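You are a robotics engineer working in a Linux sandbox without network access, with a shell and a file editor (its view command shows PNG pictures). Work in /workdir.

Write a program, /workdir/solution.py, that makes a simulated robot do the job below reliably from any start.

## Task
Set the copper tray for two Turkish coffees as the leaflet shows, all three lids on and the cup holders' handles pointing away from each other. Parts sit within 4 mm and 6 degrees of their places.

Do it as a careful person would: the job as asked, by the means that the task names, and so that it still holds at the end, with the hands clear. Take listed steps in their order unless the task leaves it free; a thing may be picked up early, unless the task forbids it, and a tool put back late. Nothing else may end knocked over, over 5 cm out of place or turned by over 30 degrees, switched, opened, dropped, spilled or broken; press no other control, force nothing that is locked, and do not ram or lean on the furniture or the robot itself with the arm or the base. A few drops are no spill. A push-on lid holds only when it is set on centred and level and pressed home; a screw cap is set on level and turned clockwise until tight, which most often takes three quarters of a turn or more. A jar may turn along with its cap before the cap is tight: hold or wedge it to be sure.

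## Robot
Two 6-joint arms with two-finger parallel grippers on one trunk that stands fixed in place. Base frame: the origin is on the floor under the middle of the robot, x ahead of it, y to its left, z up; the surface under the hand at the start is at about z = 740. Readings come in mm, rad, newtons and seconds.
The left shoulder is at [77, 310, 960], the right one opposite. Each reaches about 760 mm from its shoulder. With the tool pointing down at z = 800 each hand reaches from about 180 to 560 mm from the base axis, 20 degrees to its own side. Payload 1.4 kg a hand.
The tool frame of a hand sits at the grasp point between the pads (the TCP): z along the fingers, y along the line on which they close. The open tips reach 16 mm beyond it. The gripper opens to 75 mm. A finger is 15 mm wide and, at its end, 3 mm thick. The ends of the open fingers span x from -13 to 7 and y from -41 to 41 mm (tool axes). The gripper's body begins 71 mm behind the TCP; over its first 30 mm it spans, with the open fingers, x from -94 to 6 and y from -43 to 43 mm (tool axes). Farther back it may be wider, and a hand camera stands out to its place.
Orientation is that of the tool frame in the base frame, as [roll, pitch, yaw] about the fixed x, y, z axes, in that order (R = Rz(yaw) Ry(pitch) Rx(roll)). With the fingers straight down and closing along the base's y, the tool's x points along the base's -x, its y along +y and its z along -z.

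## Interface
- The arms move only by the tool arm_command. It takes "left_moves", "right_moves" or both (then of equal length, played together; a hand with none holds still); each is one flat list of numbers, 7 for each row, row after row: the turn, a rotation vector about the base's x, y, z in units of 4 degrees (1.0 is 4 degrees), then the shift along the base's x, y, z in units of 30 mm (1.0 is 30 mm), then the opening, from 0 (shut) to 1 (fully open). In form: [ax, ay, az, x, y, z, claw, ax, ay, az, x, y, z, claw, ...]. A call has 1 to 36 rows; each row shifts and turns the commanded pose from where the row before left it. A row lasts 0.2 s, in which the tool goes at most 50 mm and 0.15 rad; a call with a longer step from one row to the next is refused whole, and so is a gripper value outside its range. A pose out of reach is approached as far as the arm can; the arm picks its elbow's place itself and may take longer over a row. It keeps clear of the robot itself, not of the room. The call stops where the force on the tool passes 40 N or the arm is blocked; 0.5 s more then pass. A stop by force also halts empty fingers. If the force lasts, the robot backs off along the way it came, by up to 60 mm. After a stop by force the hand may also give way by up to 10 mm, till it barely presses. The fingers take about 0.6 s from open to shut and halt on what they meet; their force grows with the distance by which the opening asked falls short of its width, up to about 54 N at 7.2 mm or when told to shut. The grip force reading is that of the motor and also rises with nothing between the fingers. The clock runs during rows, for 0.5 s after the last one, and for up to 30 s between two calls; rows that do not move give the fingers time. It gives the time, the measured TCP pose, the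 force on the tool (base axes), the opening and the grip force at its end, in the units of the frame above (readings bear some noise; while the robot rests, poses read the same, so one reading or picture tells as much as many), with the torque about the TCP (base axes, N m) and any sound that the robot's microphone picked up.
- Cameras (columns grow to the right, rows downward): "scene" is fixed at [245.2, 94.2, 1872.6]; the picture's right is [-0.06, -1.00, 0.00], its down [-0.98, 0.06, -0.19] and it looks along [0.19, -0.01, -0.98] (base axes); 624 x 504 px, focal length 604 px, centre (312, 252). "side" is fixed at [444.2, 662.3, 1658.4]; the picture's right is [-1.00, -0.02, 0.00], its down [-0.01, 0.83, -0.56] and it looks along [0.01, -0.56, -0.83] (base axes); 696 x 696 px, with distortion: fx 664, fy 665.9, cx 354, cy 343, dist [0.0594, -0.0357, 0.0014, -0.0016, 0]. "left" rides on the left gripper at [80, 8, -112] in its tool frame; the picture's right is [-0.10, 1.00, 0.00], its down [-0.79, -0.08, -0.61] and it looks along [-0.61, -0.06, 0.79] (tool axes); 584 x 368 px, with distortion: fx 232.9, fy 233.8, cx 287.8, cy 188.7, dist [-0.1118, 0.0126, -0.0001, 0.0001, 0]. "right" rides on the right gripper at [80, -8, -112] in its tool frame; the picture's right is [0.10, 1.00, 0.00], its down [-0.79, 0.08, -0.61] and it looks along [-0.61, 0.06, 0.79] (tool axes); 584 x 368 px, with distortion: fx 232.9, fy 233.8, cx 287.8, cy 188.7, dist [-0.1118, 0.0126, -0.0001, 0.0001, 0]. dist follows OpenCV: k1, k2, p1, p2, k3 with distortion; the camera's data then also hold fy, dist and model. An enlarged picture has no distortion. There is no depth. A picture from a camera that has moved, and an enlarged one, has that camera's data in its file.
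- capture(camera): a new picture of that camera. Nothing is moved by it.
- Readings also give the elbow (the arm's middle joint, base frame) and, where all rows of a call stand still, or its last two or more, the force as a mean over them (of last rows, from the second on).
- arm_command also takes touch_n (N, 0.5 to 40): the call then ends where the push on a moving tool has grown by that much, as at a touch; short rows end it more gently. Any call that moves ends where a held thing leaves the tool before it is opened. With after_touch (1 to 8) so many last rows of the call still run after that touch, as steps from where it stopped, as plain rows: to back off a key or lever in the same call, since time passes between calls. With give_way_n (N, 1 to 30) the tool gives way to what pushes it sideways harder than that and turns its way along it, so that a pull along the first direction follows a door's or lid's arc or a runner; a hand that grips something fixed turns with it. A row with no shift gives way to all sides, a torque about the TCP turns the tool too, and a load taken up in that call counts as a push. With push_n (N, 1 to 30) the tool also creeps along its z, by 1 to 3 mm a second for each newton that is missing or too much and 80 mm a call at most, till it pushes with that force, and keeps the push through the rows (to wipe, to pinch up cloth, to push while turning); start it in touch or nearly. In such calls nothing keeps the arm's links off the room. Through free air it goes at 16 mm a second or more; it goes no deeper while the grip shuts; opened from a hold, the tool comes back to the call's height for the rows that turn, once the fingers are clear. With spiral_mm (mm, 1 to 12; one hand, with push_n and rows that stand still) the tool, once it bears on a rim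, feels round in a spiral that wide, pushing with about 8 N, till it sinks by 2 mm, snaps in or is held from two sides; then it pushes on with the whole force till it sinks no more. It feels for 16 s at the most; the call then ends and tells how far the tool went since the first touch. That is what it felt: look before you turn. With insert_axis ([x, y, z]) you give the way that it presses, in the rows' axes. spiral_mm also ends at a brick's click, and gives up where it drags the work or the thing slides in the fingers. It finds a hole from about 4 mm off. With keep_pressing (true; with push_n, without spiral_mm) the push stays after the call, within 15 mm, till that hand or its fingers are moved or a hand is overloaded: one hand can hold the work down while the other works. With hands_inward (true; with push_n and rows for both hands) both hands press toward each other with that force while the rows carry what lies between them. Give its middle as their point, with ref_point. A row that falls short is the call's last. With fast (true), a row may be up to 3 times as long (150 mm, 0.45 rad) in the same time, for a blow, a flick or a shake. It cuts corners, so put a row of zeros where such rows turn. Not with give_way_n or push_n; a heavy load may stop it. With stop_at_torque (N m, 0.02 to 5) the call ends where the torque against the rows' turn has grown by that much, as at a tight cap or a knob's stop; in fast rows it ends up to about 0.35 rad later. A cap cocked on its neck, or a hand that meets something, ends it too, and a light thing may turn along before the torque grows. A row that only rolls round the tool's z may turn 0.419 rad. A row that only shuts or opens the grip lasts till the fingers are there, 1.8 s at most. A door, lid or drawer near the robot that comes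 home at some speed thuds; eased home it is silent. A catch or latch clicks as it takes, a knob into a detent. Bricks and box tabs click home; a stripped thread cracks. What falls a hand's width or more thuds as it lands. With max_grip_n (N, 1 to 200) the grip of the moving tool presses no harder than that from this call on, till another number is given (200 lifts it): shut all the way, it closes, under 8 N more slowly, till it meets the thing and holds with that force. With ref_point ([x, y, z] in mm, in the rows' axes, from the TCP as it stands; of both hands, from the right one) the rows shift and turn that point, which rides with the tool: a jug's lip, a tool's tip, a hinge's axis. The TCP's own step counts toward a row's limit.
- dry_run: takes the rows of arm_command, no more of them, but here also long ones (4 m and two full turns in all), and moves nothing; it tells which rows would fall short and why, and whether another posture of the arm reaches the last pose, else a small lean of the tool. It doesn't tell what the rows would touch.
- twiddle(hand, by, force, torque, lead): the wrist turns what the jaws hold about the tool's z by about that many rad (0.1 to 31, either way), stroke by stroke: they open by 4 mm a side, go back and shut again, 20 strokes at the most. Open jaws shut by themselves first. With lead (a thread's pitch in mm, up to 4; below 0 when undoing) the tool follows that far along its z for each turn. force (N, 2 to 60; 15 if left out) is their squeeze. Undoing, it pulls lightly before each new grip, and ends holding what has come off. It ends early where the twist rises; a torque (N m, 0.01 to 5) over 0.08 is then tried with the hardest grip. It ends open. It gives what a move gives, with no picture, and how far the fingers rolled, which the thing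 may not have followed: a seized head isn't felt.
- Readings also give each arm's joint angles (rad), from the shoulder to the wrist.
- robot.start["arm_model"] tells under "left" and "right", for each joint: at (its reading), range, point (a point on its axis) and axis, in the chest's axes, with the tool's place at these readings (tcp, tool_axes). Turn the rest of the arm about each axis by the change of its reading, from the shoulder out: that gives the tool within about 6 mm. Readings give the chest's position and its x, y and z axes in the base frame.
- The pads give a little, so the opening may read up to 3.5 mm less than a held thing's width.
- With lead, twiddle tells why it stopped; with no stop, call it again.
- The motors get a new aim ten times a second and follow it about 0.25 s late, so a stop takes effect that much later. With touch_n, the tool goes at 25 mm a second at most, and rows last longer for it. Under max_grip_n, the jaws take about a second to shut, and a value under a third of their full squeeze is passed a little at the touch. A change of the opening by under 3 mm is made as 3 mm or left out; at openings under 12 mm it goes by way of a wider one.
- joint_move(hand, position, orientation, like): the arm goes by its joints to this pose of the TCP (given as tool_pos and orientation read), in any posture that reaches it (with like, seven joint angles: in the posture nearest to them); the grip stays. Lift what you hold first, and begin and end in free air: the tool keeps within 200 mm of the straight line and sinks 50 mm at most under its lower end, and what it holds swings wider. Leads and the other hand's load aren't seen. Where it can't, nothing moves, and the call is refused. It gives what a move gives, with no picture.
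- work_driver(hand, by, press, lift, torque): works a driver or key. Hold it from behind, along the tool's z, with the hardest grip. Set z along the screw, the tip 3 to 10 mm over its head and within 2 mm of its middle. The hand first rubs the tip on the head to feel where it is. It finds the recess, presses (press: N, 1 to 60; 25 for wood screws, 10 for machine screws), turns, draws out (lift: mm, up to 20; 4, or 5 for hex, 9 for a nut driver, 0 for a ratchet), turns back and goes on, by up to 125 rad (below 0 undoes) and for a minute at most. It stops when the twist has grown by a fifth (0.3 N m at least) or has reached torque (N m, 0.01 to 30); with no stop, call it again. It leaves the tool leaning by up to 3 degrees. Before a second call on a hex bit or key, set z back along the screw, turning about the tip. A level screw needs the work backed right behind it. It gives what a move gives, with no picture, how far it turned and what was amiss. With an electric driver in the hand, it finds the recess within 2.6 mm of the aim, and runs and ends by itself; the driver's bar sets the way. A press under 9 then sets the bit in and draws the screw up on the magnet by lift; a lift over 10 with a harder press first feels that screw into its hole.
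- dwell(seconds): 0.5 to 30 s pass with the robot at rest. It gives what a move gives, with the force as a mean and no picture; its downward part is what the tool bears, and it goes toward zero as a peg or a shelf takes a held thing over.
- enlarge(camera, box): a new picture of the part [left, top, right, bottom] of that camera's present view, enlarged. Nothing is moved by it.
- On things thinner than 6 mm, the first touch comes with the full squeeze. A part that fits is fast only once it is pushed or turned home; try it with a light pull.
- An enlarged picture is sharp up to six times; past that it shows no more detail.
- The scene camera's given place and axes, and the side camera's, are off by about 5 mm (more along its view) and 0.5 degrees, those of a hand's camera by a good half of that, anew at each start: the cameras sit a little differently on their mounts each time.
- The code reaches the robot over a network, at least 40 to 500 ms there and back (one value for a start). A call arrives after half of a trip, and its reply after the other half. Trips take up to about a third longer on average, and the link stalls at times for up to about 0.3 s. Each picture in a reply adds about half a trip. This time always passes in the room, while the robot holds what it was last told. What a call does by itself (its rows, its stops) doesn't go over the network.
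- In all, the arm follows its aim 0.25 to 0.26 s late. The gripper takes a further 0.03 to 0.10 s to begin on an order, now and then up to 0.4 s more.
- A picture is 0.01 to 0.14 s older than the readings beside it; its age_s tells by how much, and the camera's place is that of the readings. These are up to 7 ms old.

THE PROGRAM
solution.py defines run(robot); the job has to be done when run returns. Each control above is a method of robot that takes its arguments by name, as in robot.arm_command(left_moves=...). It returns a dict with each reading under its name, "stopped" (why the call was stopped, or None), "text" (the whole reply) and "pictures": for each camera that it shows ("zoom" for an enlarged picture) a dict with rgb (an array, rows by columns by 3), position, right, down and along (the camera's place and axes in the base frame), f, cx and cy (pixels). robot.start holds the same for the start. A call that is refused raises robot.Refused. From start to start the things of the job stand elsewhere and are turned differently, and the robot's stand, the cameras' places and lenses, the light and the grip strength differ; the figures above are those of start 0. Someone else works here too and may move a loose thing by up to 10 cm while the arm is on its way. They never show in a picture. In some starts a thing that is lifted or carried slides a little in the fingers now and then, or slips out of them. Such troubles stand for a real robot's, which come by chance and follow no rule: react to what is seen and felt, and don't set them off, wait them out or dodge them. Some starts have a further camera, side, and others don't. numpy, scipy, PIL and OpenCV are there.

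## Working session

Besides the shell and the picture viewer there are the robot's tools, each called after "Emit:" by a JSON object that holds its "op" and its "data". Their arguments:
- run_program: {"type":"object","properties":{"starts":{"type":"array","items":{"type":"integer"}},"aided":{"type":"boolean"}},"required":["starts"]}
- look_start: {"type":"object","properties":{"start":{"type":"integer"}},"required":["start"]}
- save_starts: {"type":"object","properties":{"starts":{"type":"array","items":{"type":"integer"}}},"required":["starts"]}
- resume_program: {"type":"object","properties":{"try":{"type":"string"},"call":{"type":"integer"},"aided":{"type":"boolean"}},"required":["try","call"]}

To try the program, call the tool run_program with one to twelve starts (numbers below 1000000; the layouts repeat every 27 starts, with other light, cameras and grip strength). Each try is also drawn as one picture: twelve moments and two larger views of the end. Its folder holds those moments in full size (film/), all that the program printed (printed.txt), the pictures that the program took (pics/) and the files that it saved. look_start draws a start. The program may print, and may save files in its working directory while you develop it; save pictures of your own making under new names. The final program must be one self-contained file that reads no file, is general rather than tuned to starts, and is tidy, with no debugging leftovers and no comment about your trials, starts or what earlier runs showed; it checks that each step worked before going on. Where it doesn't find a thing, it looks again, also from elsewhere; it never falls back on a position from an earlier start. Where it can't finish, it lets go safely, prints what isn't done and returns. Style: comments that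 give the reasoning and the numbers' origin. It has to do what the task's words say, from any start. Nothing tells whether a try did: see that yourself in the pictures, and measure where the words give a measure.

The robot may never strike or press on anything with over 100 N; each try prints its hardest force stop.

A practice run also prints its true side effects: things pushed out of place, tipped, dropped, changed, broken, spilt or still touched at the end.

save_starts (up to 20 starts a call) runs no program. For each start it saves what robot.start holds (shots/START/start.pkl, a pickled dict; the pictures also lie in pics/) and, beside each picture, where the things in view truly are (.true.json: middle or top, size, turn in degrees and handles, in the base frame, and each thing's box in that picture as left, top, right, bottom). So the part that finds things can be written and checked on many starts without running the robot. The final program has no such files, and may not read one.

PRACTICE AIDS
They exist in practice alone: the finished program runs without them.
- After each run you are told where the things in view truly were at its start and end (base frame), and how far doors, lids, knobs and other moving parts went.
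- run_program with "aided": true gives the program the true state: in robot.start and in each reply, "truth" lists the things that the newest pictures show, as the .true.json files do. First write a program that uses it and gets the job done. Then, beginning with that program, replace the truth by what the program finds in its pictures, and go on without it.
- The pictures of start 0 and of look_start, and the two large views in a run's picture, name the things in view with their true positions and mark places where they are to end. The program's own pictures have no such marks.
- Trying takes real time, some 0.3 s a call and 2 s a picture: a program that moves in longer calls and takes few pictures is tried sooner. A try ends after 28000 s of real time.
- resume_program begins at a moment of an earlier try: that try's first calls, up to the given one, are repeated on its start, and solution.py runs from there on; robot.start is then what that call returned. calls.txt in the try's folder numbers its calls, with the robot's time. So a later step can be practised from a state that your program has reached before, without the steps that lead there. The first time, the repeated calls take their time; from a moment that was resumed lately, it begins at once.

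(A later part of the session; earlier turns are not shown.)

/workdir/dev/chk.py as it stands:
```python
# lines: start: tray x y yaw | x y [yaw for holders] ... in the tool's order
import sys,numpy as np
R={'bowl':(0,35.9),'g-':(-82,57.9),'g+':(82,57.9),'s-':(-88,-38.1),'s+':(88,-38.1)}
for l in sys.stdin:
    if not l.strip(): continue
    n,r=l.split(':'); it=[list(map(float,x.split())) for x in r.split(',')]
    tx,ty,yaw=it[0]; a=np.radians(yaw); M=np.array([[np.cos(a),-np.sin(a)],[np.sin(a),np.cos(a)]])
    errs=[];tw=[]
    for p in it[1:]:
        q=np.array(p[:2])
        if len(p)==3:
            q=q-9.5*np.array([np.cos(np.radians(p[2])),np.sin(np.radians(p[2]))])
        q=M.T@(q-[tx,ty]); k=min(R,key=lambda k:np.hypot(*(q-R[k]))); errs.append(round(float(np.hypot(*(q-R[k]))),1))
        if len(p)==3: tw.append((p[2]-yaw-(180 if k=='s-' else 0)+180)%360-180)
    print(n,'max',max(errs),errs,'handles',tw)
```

```bash
cd /workdir && for s in 98 103 104 106; do echo "=== $s"; grep -E '^(PUT|Trouble|UNSEAT|SURVEY|CHOOSE|!|Done|SEEK|HANDLE)' runs/047_start$s/log.txt | cut -c1-170; done
```

```text
=== 98
SURVEY c25 t84 tray [506.1 -37.2 740. ] -90 saucer[412, -263, 754] 0.94/0.94; cup lid[572, 345, 767] 0.80/0.82 T1; holder[386, -415, 770] 0.77/0.73 T20; bowl lid[642, -27
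CHOOSE c25 t85 bowl [643.6 200.5 770.1] left cost 1.1 lean 30 bowl None
CHOOSE c32 t97 bowl [643.6 200.5 770.1] left cost 1.1 lean 30 bowl None
SEEK bowl True 0.38->0.80 [ -0.4   0.2 -15.7] [-0.5 -1.3  0. ]
PUT c81 bowl ok [ 1.2 -0.7 -0. ] tilt 0.0 score 0.78 yaw 0.0
CHOOSE c87 t196 bowl lid [ 642.2 -275.7  776.2] right cost 1.0 lean 30 bowl None
CHOOSE c94 t209 bowl lid [ 642.2 -275.7  776.2] right cost 1.0 lean 30 bowl None
PUT c162 bowl lid ok [-0.5 -0.2 -0. ] tilt 0.0 score 0.77 yaw 0.0
CHOOSE c168 t351 glass [647.8 347.6 780.6] left cost 1.5 lean 30 glass- None
PUT c202 glass ok [ 1.  -0.6 -0. ] tilt 0.0 score 0.71 yaw 0.0
CHOOSE c202 t411 glass [ 664.7 -384.9  784.3] right cost 1.6 lean 37 glass+ None
Trouble: the glass does not sit well
SURVEY c329 t680 tray [506.2 -37.  740. ] -90 saucer[413, -263, 752] 0.94/0.95; cup lid[572, 345, 767] 0.79/0.81 T1; holder[386, -415, 770] 0.79/0.76 T20; bowl lid[542, -
CHOOSE c329 t680 glass [ 564.8 -117.7  780.8] right cost 0.5 lean 19 glass+ None
Trouble: the glass or a thing near it is not where it was
SURVEY c691 t1846 tray [505.4 -36.2 740. ] -90 saucer[413, -263, 752] 0.69/0.67; cup lid[572, 345, 767] 0.80/0.83 T1; holder[386, -415, 770] 0.46/0.27 T20; bowl lid[541, 
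CHOOSE c691 t1846 glass [ 563.4 -118.9  782.2] right cost 0.6 lean 23 glass+ None
PUT c734 glass ok [-2.1 -0.1 -0. ] tilt 0.0 score 0.65 yaw 0.0
CHOOSE c742 t1928 saucer [ 412.7 -262.9  751.8] left cost 4.4 lean 53 saucer+ None
PUT c793 saucer ok [ 1.8 -1.9  0. ] tilt 0.0 score 0.69 yaw 0.0
CHOOSE c793 t2036 saucer [417.1 192.8 752.7] right cost 4.7 lean 57 saucer- None
PUT c846 saucer ok [2.4 1.2 0. ] tilt 0.0 score 0.68 yaw 0.0
CHOOSE c858 t2145 holder [419.5 387.8 761.5] left cost 0.0 lean 0 saucer- None
Trouble: the left arm was stopped: stopped in row 6 (left hand): the held thing left the tool; the commanded pose is now the measured one
SURVEY c899 t2198 tray [506.  -36.8 740. ] -90 saucer[469, -126, 752] 0.90/0.90; cup lid[572, 345, 767] 0.80/0.82 T1; holder[386, -415, 770] 0.79/0.75 T20; bowl lid[542, 
CHOOSE c899 t2200 holder [415.2 381.6 765.7] left cost 0.0 lean 1 saucer- None
PUT c931 holder ok [-0.6 -0.4  0. ] tilt 0.0 score 0.72 yaw -0.0
CHOOSE c931 t2244 holder [ 386.3 -415.2  769.7] right cost 0.1 lean 12 saucer+ None
PUT c983 holder ok [0.1 1.2 0. ] tilt 0.0 score 0.62 yaw -0.3
CHOOSE c998 t2354 cup [ 550.  -270.4  770.9] right cost 1.5 lean 0 saucer+ None
PUT c1032 cup ok [-0.3 -0.7  0. ] tilt 0.0 score 0.70 yaw 0.0
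CHOOSE c1032 t2413 cup [559.6 212.  770.9] left cost 1.6 lean 7 saucer- None
SEEK cup True 0.65->0.74 [-1.9 -3.5  2.3] [-3.6  2.   0.7]
PUT c1076 cup ok [-0.5 -1.3  0. ] tilt 0.0 score 0.62 yaw 0.0
CHOOSE c1090 t2525 cup lid [572.1 345.1 767.3] left cost 0.1 lean 6 saucer- None
PUT c1139 cup lid ok [0.4 0.9 0. ] tilt 0.0 score 0.86 yaw 0.0
CHOOSE c1139 t2616 cup lid [ 513.7 -446.2  771.8] right cost 0.1 lean 5 saucer+ None
PUT c1181 cup lid ok [ 0.3  0.9 -0. ] tilt 0.0 score 0.76 yaw 0.0
Done: the tray is set.
=== 103
SURVEY c25 t82 tray [490.5  74.3 740. ] -91 saucer[392, 319, 755] 0.92/0.92; cup[552, -185, 771] 0.90/0.95; cup[523, 286, 771] 0.80/0.95; saucer[411, -186, 752] 0.93/0.95
CHOOSE c25 t82 bowl [613.8 276.1 769.9] left cost 0.7 lean 21 bowl None
CHOOSE c32 t95 bowl [613.8 276.1 769.9] left cost 0.8 lean 21 bowl None
PUT c73 bowl ok [ 0.9  0.5 -0. ] tilt 0.0 score 0.76 yaw 0.0
CHOOSE c79 t177 bowl lid [ 656.6 -194.4  772.3] right cost 1.5 lean 37 bowl None
CHOOSE c86 t192 bowl lid [ 656.6 -194.4  772.3] right cost 1.5 lean 37 bowl None
Trouble: the bowl lid does not sit well
SURVEY c181 t382 tray [490.5  74.2 740. ] -91 saucer[393, 319, 752] 0.92/0.92; cup[552, -185, 771] 0.90/0.95; cup[523, 286, 771] 0.80/0.95; saucer[411, -187, 752] 0.93/0.
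CHOOSE c181 t382 bowl lid [527.2  73.7 810.1] left cost 0.3 lean 15 bowl None
PUT c225 bowl lid ok [-0.8  0.4 -0. ] tilt 0.0 score 0.79 yaw 0.0
CHOOSE c232 t481 glass [ 590.3 -319.6  780.4] right cost 1.0 lean 30 glass+ None
PUT c273 glass ok [-0.4 -1.1 -0. ] tilt 0.0 score 0.72 yaw 0.0
CHOOSE c273 t572 glass [668.4 417.6 780.5] left cost 1.6 lean 38 glass- None
PUT c313 glass ok [ 1.2  1.2 -0. ] tilt 0.0 score 0.60 yaw 0.0
CHOOSE c322 t665 saucer [ 411.2 -186.6  751.8] left cost 4.5 lean 54 saucer- None
PUT c362 saucer ok [0.8 1.1 0. ] tilt 0.0 score 0.67 yaw 0.0
CHOOSE c362 t751 saucer [392.8 318.7 751.9] left cost 5.0 lean 46 saucer+ None
PUT c404 saucer ok [ 2.3 -1.8  0. ] tilt 0.0 score 0.68 yaw 0.0
CHOOSE c416 t852 holder [ 299.7 -309.2  761.5] right cost 0.0 lean 0 saucer+ None
PUT c480 holder ok [ 0.3  0.4 -0. ] tilt 0.0 score 0.76 yaw 3.8
CHOOSE c480 t999 holder [397.9 471.1 765.8] left cost 0.0 lean 1 saucer- None
PUT c513 holder ok [ 0.9 -0.7  0. ] tilt 0.0 score 0.72 yaw -0.1
CHOOSE c528 t1093 cup [522.6 286.  770.9] left cost 1.5 lean 0 saucer- None
PUT c578 cup ok [-0.7 -1.   0. ] tilt 0.0 score 0.77 yaw 0.0
CHOOSE c578 t1204 cup [ 551.9 -185.   770.9] right cost 1.5 lean 0 saucer+ None
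PUT c632 cup ok [-0.4  0.   0. ] tilt 0.0 score 0.71 yaw 0.0
UNSEAT holder saucer+ 0.77/171 aside 1.9 twist 6.0 tilt 0.0
CHOOSE c646 t1349 cup [452.3 -15.1 784.3] right cost 0.5 lean 0 None (array([ 340., -380.,  740.]), array([0., 0., 1.]))
PUT c683 cup relay [ 0.2  0.4 -0. ] tilt 0.0 score 0.79 yaw 0.0
CHOOSE c683 t1415 holder [452.5 -15.  769.1] right cost 0.0 lean 0 saucer+ None
PUT c713 holder ok [ 0.8 -0.4  0. ] tilt 0.0 score 0.72 yaw 0.9
CHOOSE c728 t1481 cup [ 340.2 -379.6  762.9] right cost 1.5 lean 0 saucer+ None
PUT c764 cup ok [-1.   0.6 -0. ] tilt 0.0 score 0.74 yaw 0.0
CHOOSE c778 t1590 cup lid [540.4 433.6 770.7] left cost 0.0 lean 0 saucer- None
PUT c811 cup lid ok [-1.  -0.9 -0. ] tilt 0.0 score 0.83 yaw 0.0
CHOOSE c811 t1641 cup lid [ 518.5 -324.1  766.9] right cost 0.0 lean 0 saucer+ None
PUT c870 cup lid ok [-0.4 -1.   0. ] tilt 0.0 score 0.86 yaw 0.0
Done: the tray is set.
=== 104
SURVEY c28 t85 tray [499.4  59.7 740. ] -90 saucer[405, 303, 752] 0.93/0.94; saucer[451, -184, 756] 0.92/0.92; holder[412, 434, 766] 0.85/0.86; bowl lid[630, -207, 776] 0
CHOOSE c28 t86 bowl [622.  312.2 770.1] left cost 1.0 lean 30 bowl None
CHOOSE c35 t96 bowl [622.  312.2 770.1] left cost 1.1 lean 30 bowl None
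Trouble: the left arm was stopped: stopped in row 10 (left hand): the held thing left the tool; the commanded pose is now the measured one
SURVEY c84 t185 tray [499.4  59.7 740. ] -90 saucer[405, 303, 752] 0.94/0.94; saucer[451, -184, 756] 0.92/0.91; holder[412, 434, 766] 0.85/0.86; bowl lid[630, -207, 776] 
CHOOSE c84 t185 bowl [606.5 266.1 766.5] left cost 0.9 lean 29 bowl None
PUT c113 bowl ok [ 0.7 -0.5  0. ] tilt 0.0 score 0.68 yaw 0.0
CHOOSE c119 t240 bowl lid [ 630.4 -206.7  776.2] right cost 1.5 lean 37 bowl None
CHOOSE c126 t254 bowl lid [ 630.4 -206.7  776.2] right cost 1.5 lean 37 bowl None
PUT c208 bowl lid ok [1.9 0.1 0. ] tilt 0.0 score 0.81 yaw 0.0
UNSEAT bowl lid bowl 0.85/151 aside 1.0 twist 0.0 tilt 7.0
CHOOSE c214 t450 bowl lid [535.2  58.7 810.6] left cost 1.0 lean 31 bowl None
PUT c263 bowl lid ok [-0.1 -0.2 -0. ] tilt 0.0 score 0.81 yaw 0.0
CHOOSE c269 t569 glass [610.2 415.8 784.3] left cost 1.5 lean 37 glass- None
PUT c317 glass ok [ 1.2  0.  -0. ] tilt 0.0 score 0.58 yaw 0.0
CHOOSE c317 t687 glass [ 671.3 -390.5  760.9] right cost 10.6 lean 26 glass+ (array([ 340. , -416.3,  759. ]), array([0. , 1. , 0.1]))
Trouble: the right arm was stopped: stopped in row 9 (right hand): the held thing left the tool; the commanded pose is now the measured one
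SURVEY c366 t795 tray [499.4  59.7 740. ] -90 saucer[405, 303, 752] 0.93/0.94; saucer[451, -184, 756] 0.91/0.91; holder[412, 434, 766] 0.85/0.86; bowl lid[534, 62, 811] 0
CHOOSE c366 t795 glass [ 627.8 -408.9  760.9] right cost 2.2 lean 38 glass+ None
SEEK glass True 0.55->0.64 [-3.5 -3.9  1. ] [-3.6  3.3 -0.2]
Trouble: the glass has swung too far in the fingers
PUT c427 glass relay [ 3.3  0.4 -0. ] tilt 0.0 score 0.63 yaw 0.0
SURVEY c449 t948 tray [499.4  59.7 740. ] -90 saucer[405, 303, 752] 0.94/0.94; saucer[451, -184, 756] 0.92/0.91; holder[412, 434, 766] 0.85/0.86; bowl lid[534, 62, 811] 0
CHOOSE c449 t949 glass [344.1 -18.9 776.3] right cost 1.0 lean 30 glass+ None
PUT c481 glass ok [ 0.8 -0.   0. ] tilt 0.0 score 0.70 yaw 0.0
CHOOSE c489 t1027 saucer [ 451.5 -184.1  755.8] right cost 4.4 lean 53 saucer- None
PUT c536 saucer ok [-0.2  1.1  0. ] tilt 0.0 score 0.70 yaw 0.0
CHOOSE c536 t1132 saucer [405.4 302.8 751.9] left cost 4.9 lean 46 saucer+ None
PUT c591 saucer ok [ 2.6 -0.4  0. ] tilt 0.0 score 0.65 yaw 0.0
CHOOSE c603 t1267 holder [ 277.9 -160.5  761.5] right cost 0.0 lean 0 saucer+ None
PUT c652 holder ok [ 0.6  0.9 -0. ] tilt 0.0 score 0.78 yaw -2.0
CHOOSE c652 t1386 holder [412.  434.1 765.7] left cost 0.0 lean 1 saucer- None
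PUT c686 holder ok [ 0.4 -1.  -0. ] tilt 0.0 score 0.73 yaw -0.3
CHOOSE c701 t1469 cup [529.4 262.7 770.9] left cost 1.6 lean 7 saucer- None
PUT c759 cup ok [-0.4 -0.2 -0. ] tilt 0.0 score 0.74 yaw 0.0
CHOOSE c759 t1613 cup [649.7 -39.4 762.9] right cost 4.1 lean 45 saucer+ None
PUT c805 cup ok [1.1 0.2 0. ] tilt 0.0 score 0.85 yaw 0.0
CHOOSE c819 t1720 cup lid [ 521.2 -299.7  770.7] right cost 0.1 lean 7 saucer+ None
PUT c857 cup lid ok [-0.9 -1.1  0. ] tilt 0.0 score 0.83 yaw 0.0
CHOOSE c857 t1796 cup lid [536.  401.5 770.7] left cost 0.2 lean 15 saucer- None
PUT c894 cup lid ok [-0.3 -1.9  0. ] tilt 0.0 score 0.80 yaw 0.0
Done: the tray is set.
=== 106
SURVEY c25 t67 tray [528.1  58.7 740. ] -2 saucer[421, 296, 752] 0.94/0.94; saucer[443, -133, 752] 0.93/0.94; glass[564, -237, 784] 0.83/0.81; bowl lid[642, -196, 776] 0.
CHOOSE c25 t68 bowl [642.2 308.6 770.1] left cost 1.0 lean 30 bowl None
CHOOSE c32 t78 bowl [642.2 308.6 770.1] left cost 1.1 lean 30 bowl None
PUT c61 bowl ok [-1.3 -0.9 -0. ] tilt 0.0 score 0.72 yaw 0.0
CHOOSE c67 t125 bowl lid [ 642.3 -195.5  776.2] right cost 1.5 lean 37 bowl None
CHOOSE c74 t138 bowl lid [ 642.3 -195.5  776.2] right cost 1.5 lean 37 bowl None
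PUT c122 bowl lid ok [ 0.3  0.3 -0. ] tilt 0.0 score 0.80 yaw 0.0
CHOOSE c128 t227 glass [ 563.8 -237.1  784.4] right cost 1.0 lean 30 glass- None
Trouble: the glass or a thing near it is not where it was
SURVEY c158 t273 tray [528.1  58.7 740. ] -2 saucer[421, 296, 752] 0.94/0.94; saucer[443, -133, 752] 0.93/0.94; bowl lid[529, 95, 811] 0.87/0.81; cup[545, -167, 771] 0.86
CHOOSE c158 t275 glass [ 484.6 -228.3  784.4] right cost 1.0 lean 30 glass- None
PUT c208 glass ok [-0.1  0.2 -0. ] tilt 0.0 score 0.69 yaw 0.0
CHOOSE c208 t386 glass [670.2 382.5 780.6] left cost 1.8 lean 38 glass+ None
PUT c258 glass ok [0.8 0.1 0. ] tilt 0.0 score 0.60 yaw 0.0
CHOOSE c266 t506 saucer [ 442.9 -133.3  752. ] left cost 4.5 lean 53 saucer+ None
PUT c307 saucer ok [ 2.1 -0.4  0. ] tilt 0.0 score 0.61 yaw 0.0
CHOOSE c307 t585 saucer [420.5 296.4 752.1] left cost 5.5 lean 55 saucer- None
PUT c351 saucer ok [ 1.5 -0.4 -0. ] tilt 0.0 score 0.55 yaw 0.0
CHOOSE c364 t684 holder [ 403.  -262.7  765.7] right cost 0.0 lean 0 saucer- None
PUT c426 holder ok [-1.2  0.3 -0. ] tilt 0.0 score 0.76 yaw -0.9
CHOOSE c426 t805 holder [408.1 482.6 770.1] left cost 10.6 lean 21 saucer+ (array([340., 240., 740.]), array([0., 0., 1.]))
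PUT c458 holder relay [-0.   0.9 -0. ] tilt 0.0 score 0.67 yaw 0.1
CHOOSE c458 t860 holder [340.  240.9 761.5] right cost 2.2 lean 45 saucer+ None
Trouble: the holder does not sit well
SURVEY c550 t1056 tray [528.1  58.8 740. ] -2 saucer[439, 24, 752] 0.00/0.00; saucer[614, 16, 752] 0.87/0.88; bowl lid[529, 95, 811] 0.86/0.80; cup[545, -167, 771] 0.87/0
CHOOSE c550 t1056 holder [614.2  16.  769.2] right cost 2.2 lean 45 saucer+ None
PUT c583 holder ok [1. 1. 0.] tilt 0.0 score 0.75 yaw -0.5
CHOOSE c597 t1128 cup [540.3 399.6 770.9] left cost 1.5 lean 0 saucer- None
PUT c638 cup ok [-1.4 -0.2 -0. ] tilt 0.0 score 0.69 yaw 0.0
CHOOSE c638 t1208 cup [ 545.2 -166.9  770.9] right cost 3.9 lean 45 saucer+ None
PUT c681 cup ok [-0.6 -1.   0. ] tilt 0.0 score 0.84 yaw 0.0
CHOOSE c695 t1319 cup lid [ 555.9 -342.   772.2] right cost 0.1 lean 4 saucer- None
PUT c731 cup lid ok [ 0.8  0.3 -0. ] tilt 0.0 score 0.83 yaw 0.0
CHOOSE c731 t1385 cup lid [624.5 457.6 766.9] left cost 2.2 lean 45 saucer+ None
PUT c779 cup lid ok [ 0.6  0.1 -0. ] tilt 0.0 score 0.79 yaw 0.0
Done: the tray is set.
```

```bash
cd /workdir && python dev/chk.py <<'E'
98: 505 -35 -90, 468 53, 468 62 89, 467 53, 467 54, 564 46, 466 -123, 467 -132 -90, 466 -123, 467 -122, 562 -117, 542 -35, 541 -36
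208: 477 77 -8, 385 51, 376 53 172, 385 51, 384 51, 567 122, 560 27, 570 26 -10, 560 27, 559 27, 405 147, 482 113, 483 113
103: 505 65 -90, 468 -24, 468 163 89, 468 153, 467 152, 564 148, 467 154, 469 -33 -90, 467 -23, 467 -24, 563 -18, 541 65, 540 65
104: 505 65 -90, 467 -24, 467 163 91, 466 153, 466 152, 564 146, 467 154, 467 -32 -91, 467 -23, 467 -23, 564 -17, 541 66, 540 66
105: 482 89 -14, 559 32, 567 30 -13, 559 31, 559 32, 576 125, 387 73, 379 75 166, 387 73, 387 73, 417 164, 489 124, 489 124
106: 531 55 -2, 443 20, 627 14 -4, 442 21, 617 14, 616 110, 617 14, 433 21 177, 617 13, 442 21, 452 117, 531 91, 532 91
E
awk '/^CHOOSE c202/,/^SURVEY c329/' runs/047_start98/log.txt | cut -c1-210 | head -120
```

```text
98 max 1.5 [1.1, 1.1, 0.1, 1.0, 1.5, 0.9, 0.5, 0.9, 1.0, 0.9, 1.1, 1.0] handles [-1.0, 0.0]
208 max 1.9 [0.7, 0.9, 0.7, 0.8, 1.2, 1.2, 1.9, 1.2, 0.2, 1.7, 0.4, 1.1] handles [0.0, -2.0]
103 max 2.2 [1.5, 1.1, 1.1, 1.0, 1.5, 1.0, 2.2, 0.1, 1.0, 1.0, 0.1, 0.9] handles [-1.0, 0.0]
104 max 1.5 [1.0, 0.6, 0.9, 1.3, 1.5, 1.0, 0.6, 0.1, 0.1, 1.1, 1.0, 1.3] handles [1.0, -1.0]
105 max 1.7 [1.5, 1.5, 0.9, 1.5, 0.5, 0.5, 1.0, 0.5, 0.5, 1.2, 1.7, 1.7] handles [1.0, 0.0]
106 max 1.6 [1.3, 0.8, 1.0, 0.6, 1.0, 0.6, 0.9, 1.1, 1.0, 1.6, 1.3, 0.3] handles [-2.0, -1.0]
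CHOOSE c202 t411 glass [ 664.7 -384.9  784.3] right cost 1.6 lean 37 glass+ None
   L42 c207 eye [-0.4  0.2 -0.1] [ 0.1  0.2 -0. ] | glass[ 1.6 -0.5  0. ][-0. -0.  0.] | glass:0.57/156
   L43 c210 eye [-0.   1.  -0.4] [0.1 0.  0. ] | glass[ 0.3 -1.1  0. ][-0.  0.  0.] | glass:0.58/156
   L44 c213 eye [-0.1  0.2  0.2] [-0.1  0.1 -0. ] | glass[ 0.1 -0.2 -0. ][ 0. -0.  0.] | glass:0.56/152
   trim [-0.7 -0.  -0.1] -> [1.3 0.  3.7] 4
   trim [1.2 0.2 2. ] -> [ 0.3 -0.2  0.7] 4
   fingers 0 gap 43.6
   L45 c226 eye [0. 0. 0.] [0. 0. 0.] | glass[-0.3  0.6 -1.2][ 0.9 -0.3 -0.2] | glass:0.60/122
   L46 c229 eye [ 0.6 -3.4 -0.5] [0.1 0.1 0.1] | glass[-0.2  0.  -0. ][-0.3  0.2 -0.1] | tray:0.77/76 saucer:0.70/62 bowl lid:0.75/93 cup:0.71/108 bowl:0.30/15 glass:0.67/123
      = glass est[ 4.2  0.1 74. ] T0.5 true[ 3.  -0.9 75. ] T1 tray [505. -35.] -90.0 view [ 0.4  0.6 -0.6]
   L47 c232 eye [ 0.5 -0.3  0. ] [0. 0. 0.] | glass[-0.   0.2  0. ][ 0.2 -0.2 -0. ] | tray:0.74/107 saucer:0.64/48 bowl lid:0.78/112 cup:0.61/106 bowl:0.43/36 glass:0.68/122
      = glass est[-2.3  2.6 48.2] T0.9 true[-3.   2.1 49. ] T1 tray [505. -35.] -90.0 view [ 0.5  0.6 -0.6]
   trim [ 0.8 -0.1 -6.8] -> [ 0.3 -0.3 -6.2] 3
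   L48 c238 eye [-0.1  0.4 -0.3] [0.  0.1 0. ] | glass[-0.1  0.1  0. ][-0. -0.  0.] | tray:0.73/111 saucer:0.60/57 bowl lid:0.79/114 cup:0.59/103 bowl:0.44/49 glass:0.68/122
      = glass est[-1.1 -0.8 46.1] T0.1 true[-2.  -1.9 47. ] T1 tray [505. -35.] -90.0 view [ 0.5  0.7 -0.6]
   trim [ 0.8 -1.2 -6. ] -> [-0.2  0.3 -4.4] 3
   L49 c243 eye [-0.3  0.6 -0.1] [-0.  0.  0.] | glass[-0.1  0.1  0.1][-0.1  0.   0. ] | tray:0.74/108 saucer:0.61/53 bowl lid:0.81/113 cup:0.61/103 bowl:0.44/51 glass:0.68/123
      = glass est[-0.8 -0.6 44.5] T0.1 true[-1.  -0.9 45. ] T1 tray [505. -35.] -90.0 view [ 0.5  0.7 -0.6]
   trim [ 0.6 -0.9 -4.4] -> [-0.4 -1.1 -3.4] 4
   L50 c250 eye [0.2 0.3 0.1] [-0. -0.  0.] | glass[-0.1  0.1  0.1][-0.1  0.2  0. ] | tray:0.72/108 saucer:0.62/37 bowl lid:0.82/108 cup:0.54/103 bowl:0.47/50 glass:0.69/123
      = glass est[-0.2  2.1 39.6] T0.5 true[-1.   1.1 40. ] T0 tray [505. -35.] -90.0 view [ 0.5  0.7 -0.6]
   L51 c253 eye [ 0.1 -0.8 -0.8] [-0.  0. -0.] | glass[-0.1  0.1  0.1][ 0.   0.1 -0. ] | tray:0.74/110 saucer:0.61/54 bowl lid:0.82/110 cup:0.57/102 bowl:0.45/52 glass:0.68/123
      = glass est[ 1.4 -1.8 42. ] T0.4 true[ 1.  -1.9 42. ] T1 tray [505. -35.] -90.0 view [ 0.5  0.7 -0.6]
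   trim [-0.7 -0.8 -9.1] -> [-0.3 -1.3 -6.3] 4
   L52 c260 eye [ 0.2 -0.3  0.2] [ 0.   0.1 -0.1] | glass[-0.1  0.1  0.1][ 0.  -0.2 -0. ] | tray:0.74/105 saucer:0.63/52 bowl lid:0.79/112 cup:0.61/104 bowl:0.44/41 glass:0.67/122
      = glass est[-0.6  0.5 46.7] T0.4 true[-1.   0.1 47. ] T0 tray [505. -35.] -90.0 view [ 0.5  0.7 -0.6]
   trim [-0.7 -0.8 -6.6] -> [ 0.2  0.  -3.2] 2
   L53 c264 eye [-0.   0.1 -0.1] [-0.  0. -0.] | glass[-0.1 -0.1  0.1][-0.3  0.1  0.1] | tray:0.73/108 saucer:0.63/51 bowl lid:0.81/113 cup:0.58/102 bowl:0.44/50 glass:0.68/123
      = glass est[-0.1 -0.6 43.4] T0.0 true[-1.  -0.9 44. ] T0 tray [505. -35.] -90.0 view [ 0.5  0.7 -0.6]
   L54 c267 eye [0.1 0.5 0.6] [ 0. -0.  0.] | glass[-0.1  0.1 -0.1][ 0.2 -0.  -0. ] | tray:0.73/107 saucer:0.61/38 bowl lid:0.83/109 cup:0.56/103 bowl:0.46/49 glass:0.69/122
      = glass est[-1.1  1.7 40.6] T0.8 true[-1.   1.1 41. ] T1 tray [505. -35.] -90.0 view [ 0.5  0.7 -0.6]
   L55 c270 eye [-0.3  0.1 -0.8] [0.  0.  0.1] | glass[-0.1  0.   0. ][0.1 0.1 0. ] | tray:0.74/111 saucer:0.62/51 bowl lid:0.82/110 cup:0.56/103 bowl:0.48/51 glass:0.72/122
      = glass est[ 0.7 -1.6 41.1] T0.2 true[ 0.  -1.9 41. ] T0 tray [505. -35.] -90.0 view [ 0.5  0.7 -0.6]
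   trim [ 1.6  0.3 -6.3] -> [ 2.  -0.6 -7.6] 4
   L56 c277 eye [ 0.6 -0.9  0.5] [ 0.  -0.  -0.1] | glass[-0.   0.   0.1][-0.1 -0.2  0. ] | tray:0.74/103 saucer:0.62/54 bowl lid:0.77/111 cup:0.61/104 bowl:0.44/39 glass:0.68/123
      = glass est[ 1.  -0.6 48.3] T0.3 true[ 1.  -0.9 49. ] T1 tray [505. -35.] -90.0 view [ 0.5  0.7 -0.6]
   trim [ 0.8  1.1 -8.1] -> [ 0.6 -1.3 -7.8] 4
   L57 c283 eye [ 0.2 -0.3 -0.2] [ 0.  -0.1 -0. ] | glass[0.  0.  0.1][-0.  -0.1 -0. ] | tray:0.74/107 saucer:0.64/52 bowl lid:0.78/113 cup:0.62/104 bowl:0.43/41 glass:0.69/122
      = glass est[-0.7 -0.3 47.8] T0.3 true[-1.  -0.9 48. ] T1 tray [505. -35.] -90.0 view [ 0.5  0.7 -0.6]
   L58 c286 eye [-0.1  0.7  0.2] [-0.  0.  0.] | glass[-0.   0.1 -0. ][ 0.   0.1 -0. ] | tray:0.73/107 saucer:0.63/39 bowl lid:0.81/111 cup:0.55/102 bowl:0.46/50 glass:0.69/122
      = glass est[-1.3  1.3 42. ] T0.6 true[-2.   1.1 42. ] T1 tray [505. -35.] -90.0 view [ 0.5  0.7 -0.6]
   L59 c289 eye [-0.3  0.1 -0.6] [ 0.  -0.   0.1] | glass[-0.1 -0.  -0.1][0.  0.1 0.1] | tray:0.74/109 saucer:0.61/57 bowl lid:0.80/114 cup:0.60/103 bowl:0.45/50 glass:0.69/123
      = glass est[ 1.4 -3.1 44.9] T0.7 true[ 1.  -2.9 45. ] T1 tray [505. -35.] -90.0 view [ 0.5  0.7 -0.6]
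   trim [ 3.5  1.5 -4.7] -> [ 0.5 -1.8 -4.5] 4
   L60 c295 eye [ 0.4 -0.6  0.3] [ 0.  -0.  -0.1] | glass[0.  0.1 0.1][-0.2 -0.1 -0. ] | tray:0.75/106 saucer:0.65/48 bowl lid:0.80/115 cup:0.60/103 bowl:0.41/47 glass:0.67/122
      = glass est[-0.4  0.4 45.1] T0.2 true[-1.   0.1 45. ] T0 tray [505. -35.] -90.0 view [ 0.5  0.7 -0.6]
   L61 c298 eye [-0.1  0.2  0.3] [-0.  0. -0.] | glass[-0.  0. -0.][0. 0. 0.] | tray:0.73/105 saucer:0.64/36 bowl lid:0.81/110 cup:0.56/106 bowl:0.40/48 glass:0.68/122
      = glass est[-1.7  3.1 42.3] T1.0 true[-2.   3.1 42. ] T1 tray [505. -35.] -90.0 view [ 0.5  0.7 -0.6]
   fingers 57.6 gap 57.4
   L62 c302 eye [ 0.6 -0.9 -0.6] [ 0.   0.1 -0.1] | glass[-1.9 -0.2 -1.3][ 2.6 -2.   0. ] | tray:0.72/93 saucer:0.67/55 bowl lid:0.79/108 cup:0.66/106 glass:0.68/156 bowl:0.37/19 glass:0.38/4
      = glass est[-0.2  1.2 41. ] T4.2 true[ 0.   1.1 41. ] T4 tray [505. -35.] -90.0 view [ 0.5  0.7 -0.5]
   L63 c305 eye [ 0.1 -0.4 -0.2] [-0.1 -0.   0. ] | glass[-0.3  0.3 -0.2][0.4 0.2 0. ] | tray:0.69/78 saucer:0.68/66 bowl lid:0.77/93 cup:0.74/108 glass:0.65/156 bowl:0.25/11 glass:0.66/36
      = glass est[-0.6  0.9 40.8] T4.3 true[-1.   1.1 41. ] T4 tray [505. -35.] -90.0 view [ 0.5  0.6 -0.6]
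Trouble: the glass does not sit well
   sits bowl lid bowl 0.86/164 aside 0.5 twist 0.0 tilt 0.0
   sits glass glass- 0.64/235 aside 1.8 twist 0.0 tilt 0.0
SURVEY c329 t680 tray [506.2 -37.  740. ] -90 saucer[413, -263, 752] 0.94/0.95; cup lid[572, 345, 767] 0.79/0.81 T1; holder[386, -415, 770] 0.79/0.76 T20; bowl lid[542, -38, 811] 0.86/0.83; cup[550, -270, 771] 
```

```bash
cd /workdir && awk '/^SURVEY c329/,/^PUT c734/' runs/047_start98/log.txt | grep -v '^      =' | cut -c1-520 | head -70; sed -n 330,372p runs/047_start98/calls.txt | cut -c1-150
```

```text
SURVEY c329 t680 tray [506.2 -37.  740. ] -90 saucer[413, -263, 752] 0.94/0.95; cup lid[572, 345, 767] 0.79/0.81 T1; holder[386, -415, 770] 0.79/0.76 T20; bowl lid[542, -38, 811] 0.86/0.83; cup[550, -270, 771] 0.80/0.93; cup lid[514, -446, 772] 0.75/0.84 T18; cup[560, 212, 771] 0.79/0.76; saucer[417, 193, 753] 0.69/0.66 T3; bowl[542, -38, 766] 0.25/0.00; glass[565, 43, 780] 0.64/0.48; holder[420, 388, 762] 0.68/0.62; glass[565, -118, 781] 0.61/0.48 T5 MISSING []
CHOOSE c329 t680 glass [ 564.8 -117.7  780.8] right cost 0.5 lean 19 glass+ None
   L64 c332 eye [ 0.4 -1.2  0.5] [-0.1 -0.3  0.2] | glass[ 0.4 -7.   0.9][-14.9   0.2  -0.8] | tray:0.53/159 saucer:0.46/35 bowl lid:0.76/96 bowl:0.21/16 glass:0.59/91
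   L65 c335 eye [ 0.2 -0.5 -0.4] [ 0.  -0.1 -0. ] | glass[-0.3  0.5 -0.6][-3.5 -0.2 -0.2] | tray:0.65/153 saucer:0.48/41 bowl lid:0.84/43 cup:0.86/29 glass:0.38/91
   L66 c338 eye [0.3 0.1 0. ] [ 0.1 -0.   0. ] | glass[-0.  -0.5  0.1][-2.1  0.4 -0.2] | tray:0.65/152 saucer:0.43/35 bowl lid:0.82/45 glass:0.35/101
Trouble: the glass or a thing near it is not where it was
   fingers 57.6 gap 57.4
   sits bowl lid bowl 0.86/164 aside 0.5 twist 0.0 tilt 0.0
   sits glass glass- 0.65/235 aside 1.8 twist 0.0 tilt 0.0
   L67 c413 eye [ 2.2 -0.4  0.9] [-0.3 -0.5  0.2] |  | saucer:0.56/132 holder:0.75/126
   L68 c468 eye [ 1.3 -0.6  0.3] [-0.4 -0.4  0.2] |  | tray:0.53/55 cup:0.86/35 saucer:0.81/132 holder:0.42/176
   L69 c523 eye [0.4 0.2 1.1] [ 0.1 -0.5  0.2] |  | tray:0.62/117 saucer:0.60/132
   L70 c580 eye [ 3.2 -0.1  1.3] [ 0.  -0.5  0.1] |  | saucer:0.46/132 holder:0.69/106 cup lid:0.74/121
   L71 c632 eye [ 1.4 -0.7  0.6] [ 0.3 -0.3  0. ] |  | tray:0.66/86 saucer:0.69/97 holder:0.46/169
   L72 c687 eye [-0.1  0.8  1.4] [-0.2 -0.5 -0. ] |  | tray:0.43/181
SURVEY c691 t1846 tray [505.4 -36.2 740. ] -90 saucer[413, -263, 752] 0.69/0.67; cup lid[572, 345, 767] 0.80/0.83 T1; holder[386, -415, 770] 0.46/0.27 T20; bowl lid[541, -37, 811] 0.86/0.84; cup[550, -270, 771] 0.00/0.00; cup lid[514, -446, 772] 0.74/0.74 T18; cup[560, 212, 771] 0.86/0.13; saucer[417, 193, 753] 0.60/0.65 T3; bowl[542, -37, 766] 0.00/0.00; glass[564, 44, 780] 0.65/0.48; holder[420, 388, 762] 0.42/0.34; glass[563, -119, 782] 0.68/0.61 T4 MISSING []
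CHOOSE c691 t1846 glass [ 563.4 -118.9  782.2] right cost 0.6 lean 23 glass+ None
   L73 c694 eye [-0.4  0.8 -0.6] [-0.2  0.1  0.1] | glass[ 1.2  1.6 -1.3][0.3 0.5 0. ] | tray:0.69/113 saucer:0.59/99 bowl lid:0.76/92 cup:0.80/108 bowl:0.42/19 glass:0.61/55 glass:0.65/156
   L74 c697 eye [-0.   0.1  0.4] [ 0.   0.1 -0.1] | glass[ 0.3  0.3 -0. ][0.1 0.  0. ] | tray:0.69/122 saucer:0.66/69 bowl lid:0.77/91 cup:0.80/96 bowl:0.46/23 glass:0.67/47 glass:0.63/156
   L75 c700 eye [0.2 0.2 0.1] [ 0. -0.  0.] | glass[ 0.1 -0.1  0.1][-0.4 -0.  -0. ] | tray:0.72/131 saucer:0.71/54 bowl lid:0.78/102 cup:0.74/81 bowl:0.49/32 glass:0.66/19 glass:0.68/156
   trim [2.1 1.8 1.7] -> [-0.2 -0.1  0.2] 3
   fingers 0 gap 43.9
   L76 c707 eye [ 0.5 -1.2 -1.1] [-0.1  0.2 -0.2] | glass[-0.4  0.2 -0.8][ 0.3 -0.1 -0.1] | tray:0.75/115 saucer:0.65/67 bowl lid:0.76/91 cup:0.77/107 bowl:0.47/20 glass:0.68/30 glass:0.69/126
   L77 c710 eye [-0.5  1.   0.2] [-0.1 -0.1  0.1] | glass[-0.  -0.1  0.1][-0.4 -0.3  0. ] | tray:0.71/149 bowl lid:0.76/118 cup:0.78/104 bowl:0.60/79 glass:0.57/146 glass:0.73/127
   L78 c713 eye [-0.   0.   0.1] [0.1 0.  0. ] | glass[0.  0.  0.1][ 0.3 -0.1 -0. ] | tray:0.69/147 bowl lid:0.74/132 cup:0.76/106 bowl:0.62/81 glass:0.61/116 glass:0.67/126
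   trim [-1.8 -0.2 -8.7] -> [ 0.1  0.4 -7.1] 3
   L79 c718 eye [ 0.1 -0.4 -0.3] [-0.1  0.1 -0.1] | glass[ 0. -0.  0.][-0.2 -0.1  0. ] | tray:0.70/149 bowl lid:0.75/128 cup:0.77/106 bowl:0.64/80 glass:0.59/114 glass:0.68/126
   trim [-0.3  1.4 -6.8] -> [ 0.8 -0.7 -5.2] 4
   L80 c724 eye [ 0.1 -0.6 -0.3] [ 0.   0.  -0.1] | glass[ 0.   0.  -0.1][ 0. -0. -0.] | tray:0.69/150 bowl lid:0.75/129 cup:0.76/105 bowl:0.61/83 glass:0.58/114 glass:0.68/126
   L81 c727 eye [-0.1  0.   0.7] [ 0.1 -0.1  0. ] | glass[-0.1  0.   0. ][-0.1  0.3  0. ] | tray:0.68/148 bowl lid:0.76/122 cup:0.76/109 bowl:0.63/82 glass:0.60/107 glass:0.71/126
   fingers 57.6 gap 58.0
   L82 c731 eye [ 0.  -0.6 -0.9] [-0.   0.1 -0.1] | glass[-0.2  0.2  0. ][-0.6 -0.4 -0. ] | tray:0.68/144 bowl lid:0.75/126 cup:0.78/105 bowl:0.61/81 glass:0.60/143 glass:0.67/156
   L83 c734 eye [ 0.2 -0.3 -0.3] [-0.  0. -0.] | glass[-0.7  0.3 -0. ][-0. -0. -0.] | tray:0.66/153 bowl lid:0.73/119 cup:0.77/105 bowl:0.60/80 glass:0.55/148 glass:0.65/156
PUT c734 glass ok [-2.1 -0.1 -0. ] tilt 0.0 score 0.65 yaw 0.0
330 461.2 s arm_command
331 461.4 s capture
332 461.6 s enlarge
333 464.2 s arm_command
334 464.4 s capture
335 464.5 s enlarge
336 466.8 s arm_command
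337 466.9 s capture
338 467.1 s enlarge
339 468.6 s arm_command
340 470.6 s arm_command
341 476.2 s arm_command
342 477.1 s joint_move
343 477.2 s enlarge
344 477.4 s enlarge
345 477.6 s enlarge
346 477.8 s enlarge
347 478.0 s enlarge
348 478.2 s enlarge
349 478.4 s enlarge
350 478.7 s enlarge
351 478.9 s enlarge
352 484.3 s enlarge
353 485.2 s enlarge
354 486.1 s enlarge
355 486.4 s enlarge
356 486.6 s enlarge
357 486.8 s enlarge
358 487.0 s enlarge
359 487.6 s enlarge
360 487.8 s enlarge
361 488.0 s enlarge
362 488.3 s enlarge
363 488.5 s enlarge
364 489.0 s enlarge
365 493.8 s enlarge
366 494.8 s enlarge
367 501.5 s enlarge
368 503.2 s enlarge
369 504.1 s enlarge
370 504.8 s enlarge
371 505.6 s enlarge
372 506.4 s enlarge
```

```bash
cd /workdir && awk '/^CHOOSE c86/,/^SURVEY c181/' runs/047_start103/log.txt | grep -E '^      =|trim|fingers|Trouble' | cut -c1-175 | sed 's/ tray \[.*view/ view/' | tail -32; echo; awk '/^CHOOSE c126/,/^CHOOSE c214/' runs/047_start104/log.txt | grep -E '^      =|trim|fingers|Trouble|UNSEAT|PUT' | cut -c1-175 | sed 's/ tray \[.*view/ view/'| tail -28; echo;  awk '/^CHOOSE c458/,/^SURVEY c550/' runs/047_start106/log.txt | grep -E '^      =|trim|fingers|Trouble|UNSEAT|PUT' | cut -c1-175 | sed 's/ tray \[.*view/ view/'| tail -24
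```

```text
   trim [ 1.1 -0.3 -0.3] -> [0.2 0.3 0.4] 3
   fingers 0 gap 10.9
      = bowl est[-0.9  1.  25.9] T0.0 true[-1.   1.1 26. ] T0 ; bowl lid est[  0.1  -0.6 100.7] T2.1 true[  0.   -1.9 100. ] T4 view [-0.2  0.8 -0.6]
      = bowl est[-0.9  1.  25.9] T0.0 true[-1.   1.1 26. ] T0 ; bowl lid est[-1.1  0.5 75.6] T3.0 true[-1.   0.1 75. ] T2 view [-0.2  0.8 -0.5]
   trim [ 1.4  1.1 -6.5] -> [ 0.6  0.3 -5.3] 4
      = bowl est[-0.9  0.8 25.9] T0.0 true[-1.   0.1 26. ] T0 ; bowl lid est[-1.6  1.6 76.2] T0.8 true[-2.   1.1 76. ] T1 view [-0.2  0.8 -0.5]
      = bowl est[-0.8  0.8 25.9] T0.0 true[-1.   0.1 26. ] T0 ; bowl lid est[-1.3  1.1 70.2] T1.5 true[-1.   1.1 70. ] T1 view [-0.2  0.8 -0.5]
   trim [ -0.4  -1.1 -42. ] -> [  0.1   0.5 -43.1] 3
      = bowl est[-0.7  0.4 25.9] T0.0 true[-1.   0.1 26. ] T0 ; bowl lid est[-0.2 -0.4 71.3] T2.6 true[ 0.   0.1 71. ] T1 view [-0.2  0.8 -0.5]
   trim [  1.6   0.1 -43.1] -> [  1.1   0.2 -42.5] 4
      = bowl est[-0.6  0.8 25.9] T0.0 true[-1.   1.1 26. ] T0 ; bowl lid est[ 0.2  0.6 70.5] T3.2 true[ 0.   1.1 70. ] T0 view [-0.2  0.8 -0.5]
   fingers 25.799999999999997 gap 26.0
      = bowl lid est[ 0.   1.  70.1] T5.4 true[ 0.   1.1 70. ] T0 ; bowl est[-0.5  0.8 25.9] T0.0 true[-1.   1.1 26. ] T0 view [-0.2  0.8 -0.5]
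      = bowl lid est[ 0.1  1.  70.1] T2.8 true[ 0.   1.1 70. ] T0 view [-0.2  0.8 -0.6]
Trouble: the bowl lid does not sit well

   trim [1.  0.1 0.2] -> [1.2 0.2 2.4] 4
   trim [1.9 0.7 1.7] -> [-1.1  0.2  0.1] 4
   fingers 0 gap 11.0
      = bowl lid est[ -0.7  -2.2 101.6] T0.3 true[ -1.   -3.9 102. ] T5 ; bowl est[ 0.1  0.2 26. ] T0.0 true[ 0.   0.1 26. ] T0 view [-0.1  0.9 -0.5]
      = bowl lid est[-0.7 -3.1 74.7] T2.5 true[-1.  -3.9 75. ] T5 ; bowl est[-0.1  0.  25.9] T0.0 true[-1.   0.1 26. ] T0 view [-0.1  0.9 -0.4]
   trim [ 0.8 -0.9 -7. ] -> [ 1.   0.3 -5.4] 4
      = bowl lid est[ 0.9 -0.3 75.6] T0.5 true[ 1.  -0.9 76. ] T7 ; bowl est[-0.  -0.  25.9] T0.0 true[ 0.   0.1 26. ] T0 view [-0.1  0.9 -0.4]
   trim [ 0.4  1.2 -5. ] -> [-0.2 -0.1 -3.8] 3
      = bowl lid est[-0.9 -0.3 73.8] T0.7 true[-1.  -0.9 74. ] T7 ; bowl est[-0.  -0.  25.9] T0.0 true[ 0.   0.1 26. ] T0 view [-0.1  0.9 -0.4]
   trim [ 1.1 -0.2 -4.6] -> [-0.1  0.7 -2.5] 1
      = bowl lid est[-0.5  2.1 73.1] T0.5 true[ 0.   2.1 74. ] T8 ; bowl est[-0.   0.1 25.9] T0.0 true[ 0.   0.1 26. ] T0 view [-0.1  0.9 -0.4]
      = bowl lid est[ 1.7 -0.6 76.8] T0.7 true[ 2.  -0.9 77. ] T7 ; bowl est[ 0.1 -0.  25.9] T0.0 true[ 0.   0.1 26. ] T0 view [-0.1  0.9 -0.4]
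   trim [ 0.8  1.7 -6.2] -> [-1.9 -2.2 -6.4] 4
      = bowl lid est[-2.8  1.2 77.3] T0.2 true[-3.   1.1 78. ] T8 ; bowl est[ 0.1 -0.1 25.9] T0.0 true[ 0.   0.1 26. ] T0 view [-0.   0.9 -0.4]
   trim [-1.4 -3.1 -6.7] -> [ 0.7  0.1 -4.9] 4
      = bowl lid est[ 0.1 -0.4 75. ] T0.3 true[ 0.  -0.9 76. ] T7 ; bowl est[ 0.1 -0.1 25.9] T0.0 true[ 0.   0.1 26. ] T0 view [-0.   0.9 -0.4]
      = bowl lid est[-1.4  1.3 72.6] T0.6 true[-1.   1.1 73. ] T8 ; bowl est[-0.   0.  25.9] T0.0 true[ 0.   0.1 26. ] T1 view [-0.   0.9 -0.4]
   trim [ -1.5  -1.6 -44.3] -> [ -0.9  -0.5 -44.4] 4
      = bowl lid est[ 0.   1.2 72.3] T0.9 true[ 0.   0.1 73. ] T8 ; bowl est[ 0.2  0.4 26. ] T0.0 true[ 0.   1.1 26. ] T0 view [-0.   0.9 -0.4]
   trim [ -1.5  -0.2 -44. ] -> [ -0.4   0.  -44. ] 4
      = bowl lid est[ 0.7  0.2 72.4] T0.6 true[ 1.  -0.9 73. ] T8 ; bowl est[ 0.7  0.2 26. ] T0.0 true[ 1.   0.1 26. ] T0 view [-0.   0.9 -0.4]
   fingers 25.799999999999997 gap 26.0
      = bowl lid est[ 0.8  0.3 72.1] T0.8 true[ 1.   0.1 73. ] T7 ; bowl est[ 0.8  0.  26. ] T0.0 true[ 1.   0.1 26. ] T0 view [-0.   0.9 -0.4]
      = bowl lid est[ 0.6  1.9 70.7] T0.0 true[ 1.   0.1 73. ] T7 view [-0.   0.9 -0.5]
PUT c208 bowl lid ok [1.9 0.1 0. ] tilt 0.0 score 0.81 yaw 0.0
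UNSEAT bowl lid bowl 0.85/151 aside 1.0 twist 0.0 tilt 7.0

   trim [-1.5 -0.4 -0.1] -> [-0.3  0.4  0.6] 2
   fingers 0 gap 51.5
      = saucer est[ 1.6 -0.  11.7] T0.0 true[ 1.4  0.2 12. ] T0 ; holder est[-0.5  1.3 70.3] T0.2 true[-1.1  0.9 70. ] T0 view [ 0.7  0.6 -0.5]
      = saucer est[ 1.5 -0.  11.7] T0.0 true[ 1.4  0.2 12. ] T0 ; holder est[ 0.8 -1.  32.1] T0.2 true[-0.1 -1.  32. ] T1 view [ 0.7  0.6 -0.4]
   trim [ 1.1  1.4 -4.4] -> [-1.1 -1.1 -5.9] 4
      = saucer est[ 1.5 -0.1 11.7] T0.0 true[ 0.4 -0.8 12. ] T0 ; holder est[ 3.5 -0.3 34.2] T0.4 true[ 2.9 -0.8 34. ] T0 view [ 0.7  0.6 -0.4]
   trim [-2.1  0.2 -5. ] -> [ 1.7  0.1 -4.3] 4
      = saucer est[ 1.4 -0.2 11.6] T0.0 true[-0.6 -0.9 12. ] T0 ; holder est[ 0.3 -0.3 33.7] T0.3 true[-1.1 -1.1 33. ] T1 view [ 0.7  0.6 -0.4]
   trim [ 1.2  0.1 -4.5] -> [-0.   0.5 -5.2] 3
      = saucer est[ 1.3 -0.3 11.6] T0.0 true[-0.6 -0.9 12. ] T0 ; holder est[ 4.5  1.7 33.4] T0.9 true[ 3.9  1.  33. ] T0 view [ 0.7  0.6 -0.4]
      = saucer est[ 1.1 -0.8 11.6] T0.0 true[-0.6 -0.9 12. ] T0 ; holder est[-0.2 -0.5 32.3] T0.3 true[-1.1 -0.2 32. ] T0 view [ 0.7  0.6 -0.4]
   trim [ 0.3 -0.  -9.5] -> [ 0.3 -0.  -9.5] 0
      = saucer est[ 0.4 -0.8 11.6] T0.0 true[-0.6 -0.9 12. ] T0 ; holder est[ 2.3 -0.4 40.3] T0.2 true[ 0.9 -0.3 40. ] T0 view [ 0.7  0.6 -0.4]
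   trim [ -2.   -0.3 -11.2] -> [  0.4   0.2 -10.8] 4
      = saucer est[ 0.2 -0.9 11.6] T0.0 true[-0.6 -0.9 12. ] T0 ; holder est[ 0.5 -2.1 39.2] T0.4 true[-1.  -2.4 39. ] T1 view [ 0.7  0.6 -0.4]
   trim [ -0.1   1.3 -10. ] -> [  0.3  -0.1 -10.1] 3
      = saucer est[ 0.1 -0.9 11.6] T0.0 true[-0.6 -0.9 12. ] T0 ; holder est[ 0.6 -1.3 29.6] T0.3 true[-0.1 -1.4 29. ] T1 view [ 0.7  0.6 -0.4]
   trim [-0.4  1.4 -8. ] -> [-0.2  0.1 -8.8] 2
      = saucer est[-0.2 -1.4 11.6] T0.0 true[-0.6 -0.9 12. ] T0 ; holder est[ 0.1 -0.9 29.6] T0.2 true[-0.1 -0.4 29. ] T1 view [ 0.7  0.6 -0.4]
   fingers 64.8 gap 64.6
      = holder est[ 0.  -1.  29.4] T0.6 true[-1.1 -0.4 29. ] T0 ; saucer est[-0.1 -1.5 11.6] T0.0 true[-0.6 -0.9 12. ] T0 view [ 0.7  0.6 -0.4]
      = holder est[ 0.  -1.  29.1] T0.0 true[-1.1 -0.4 29. ] T0 view [ 0.6  0.6 -0.5]
Trouble: the holder does not sit well
```

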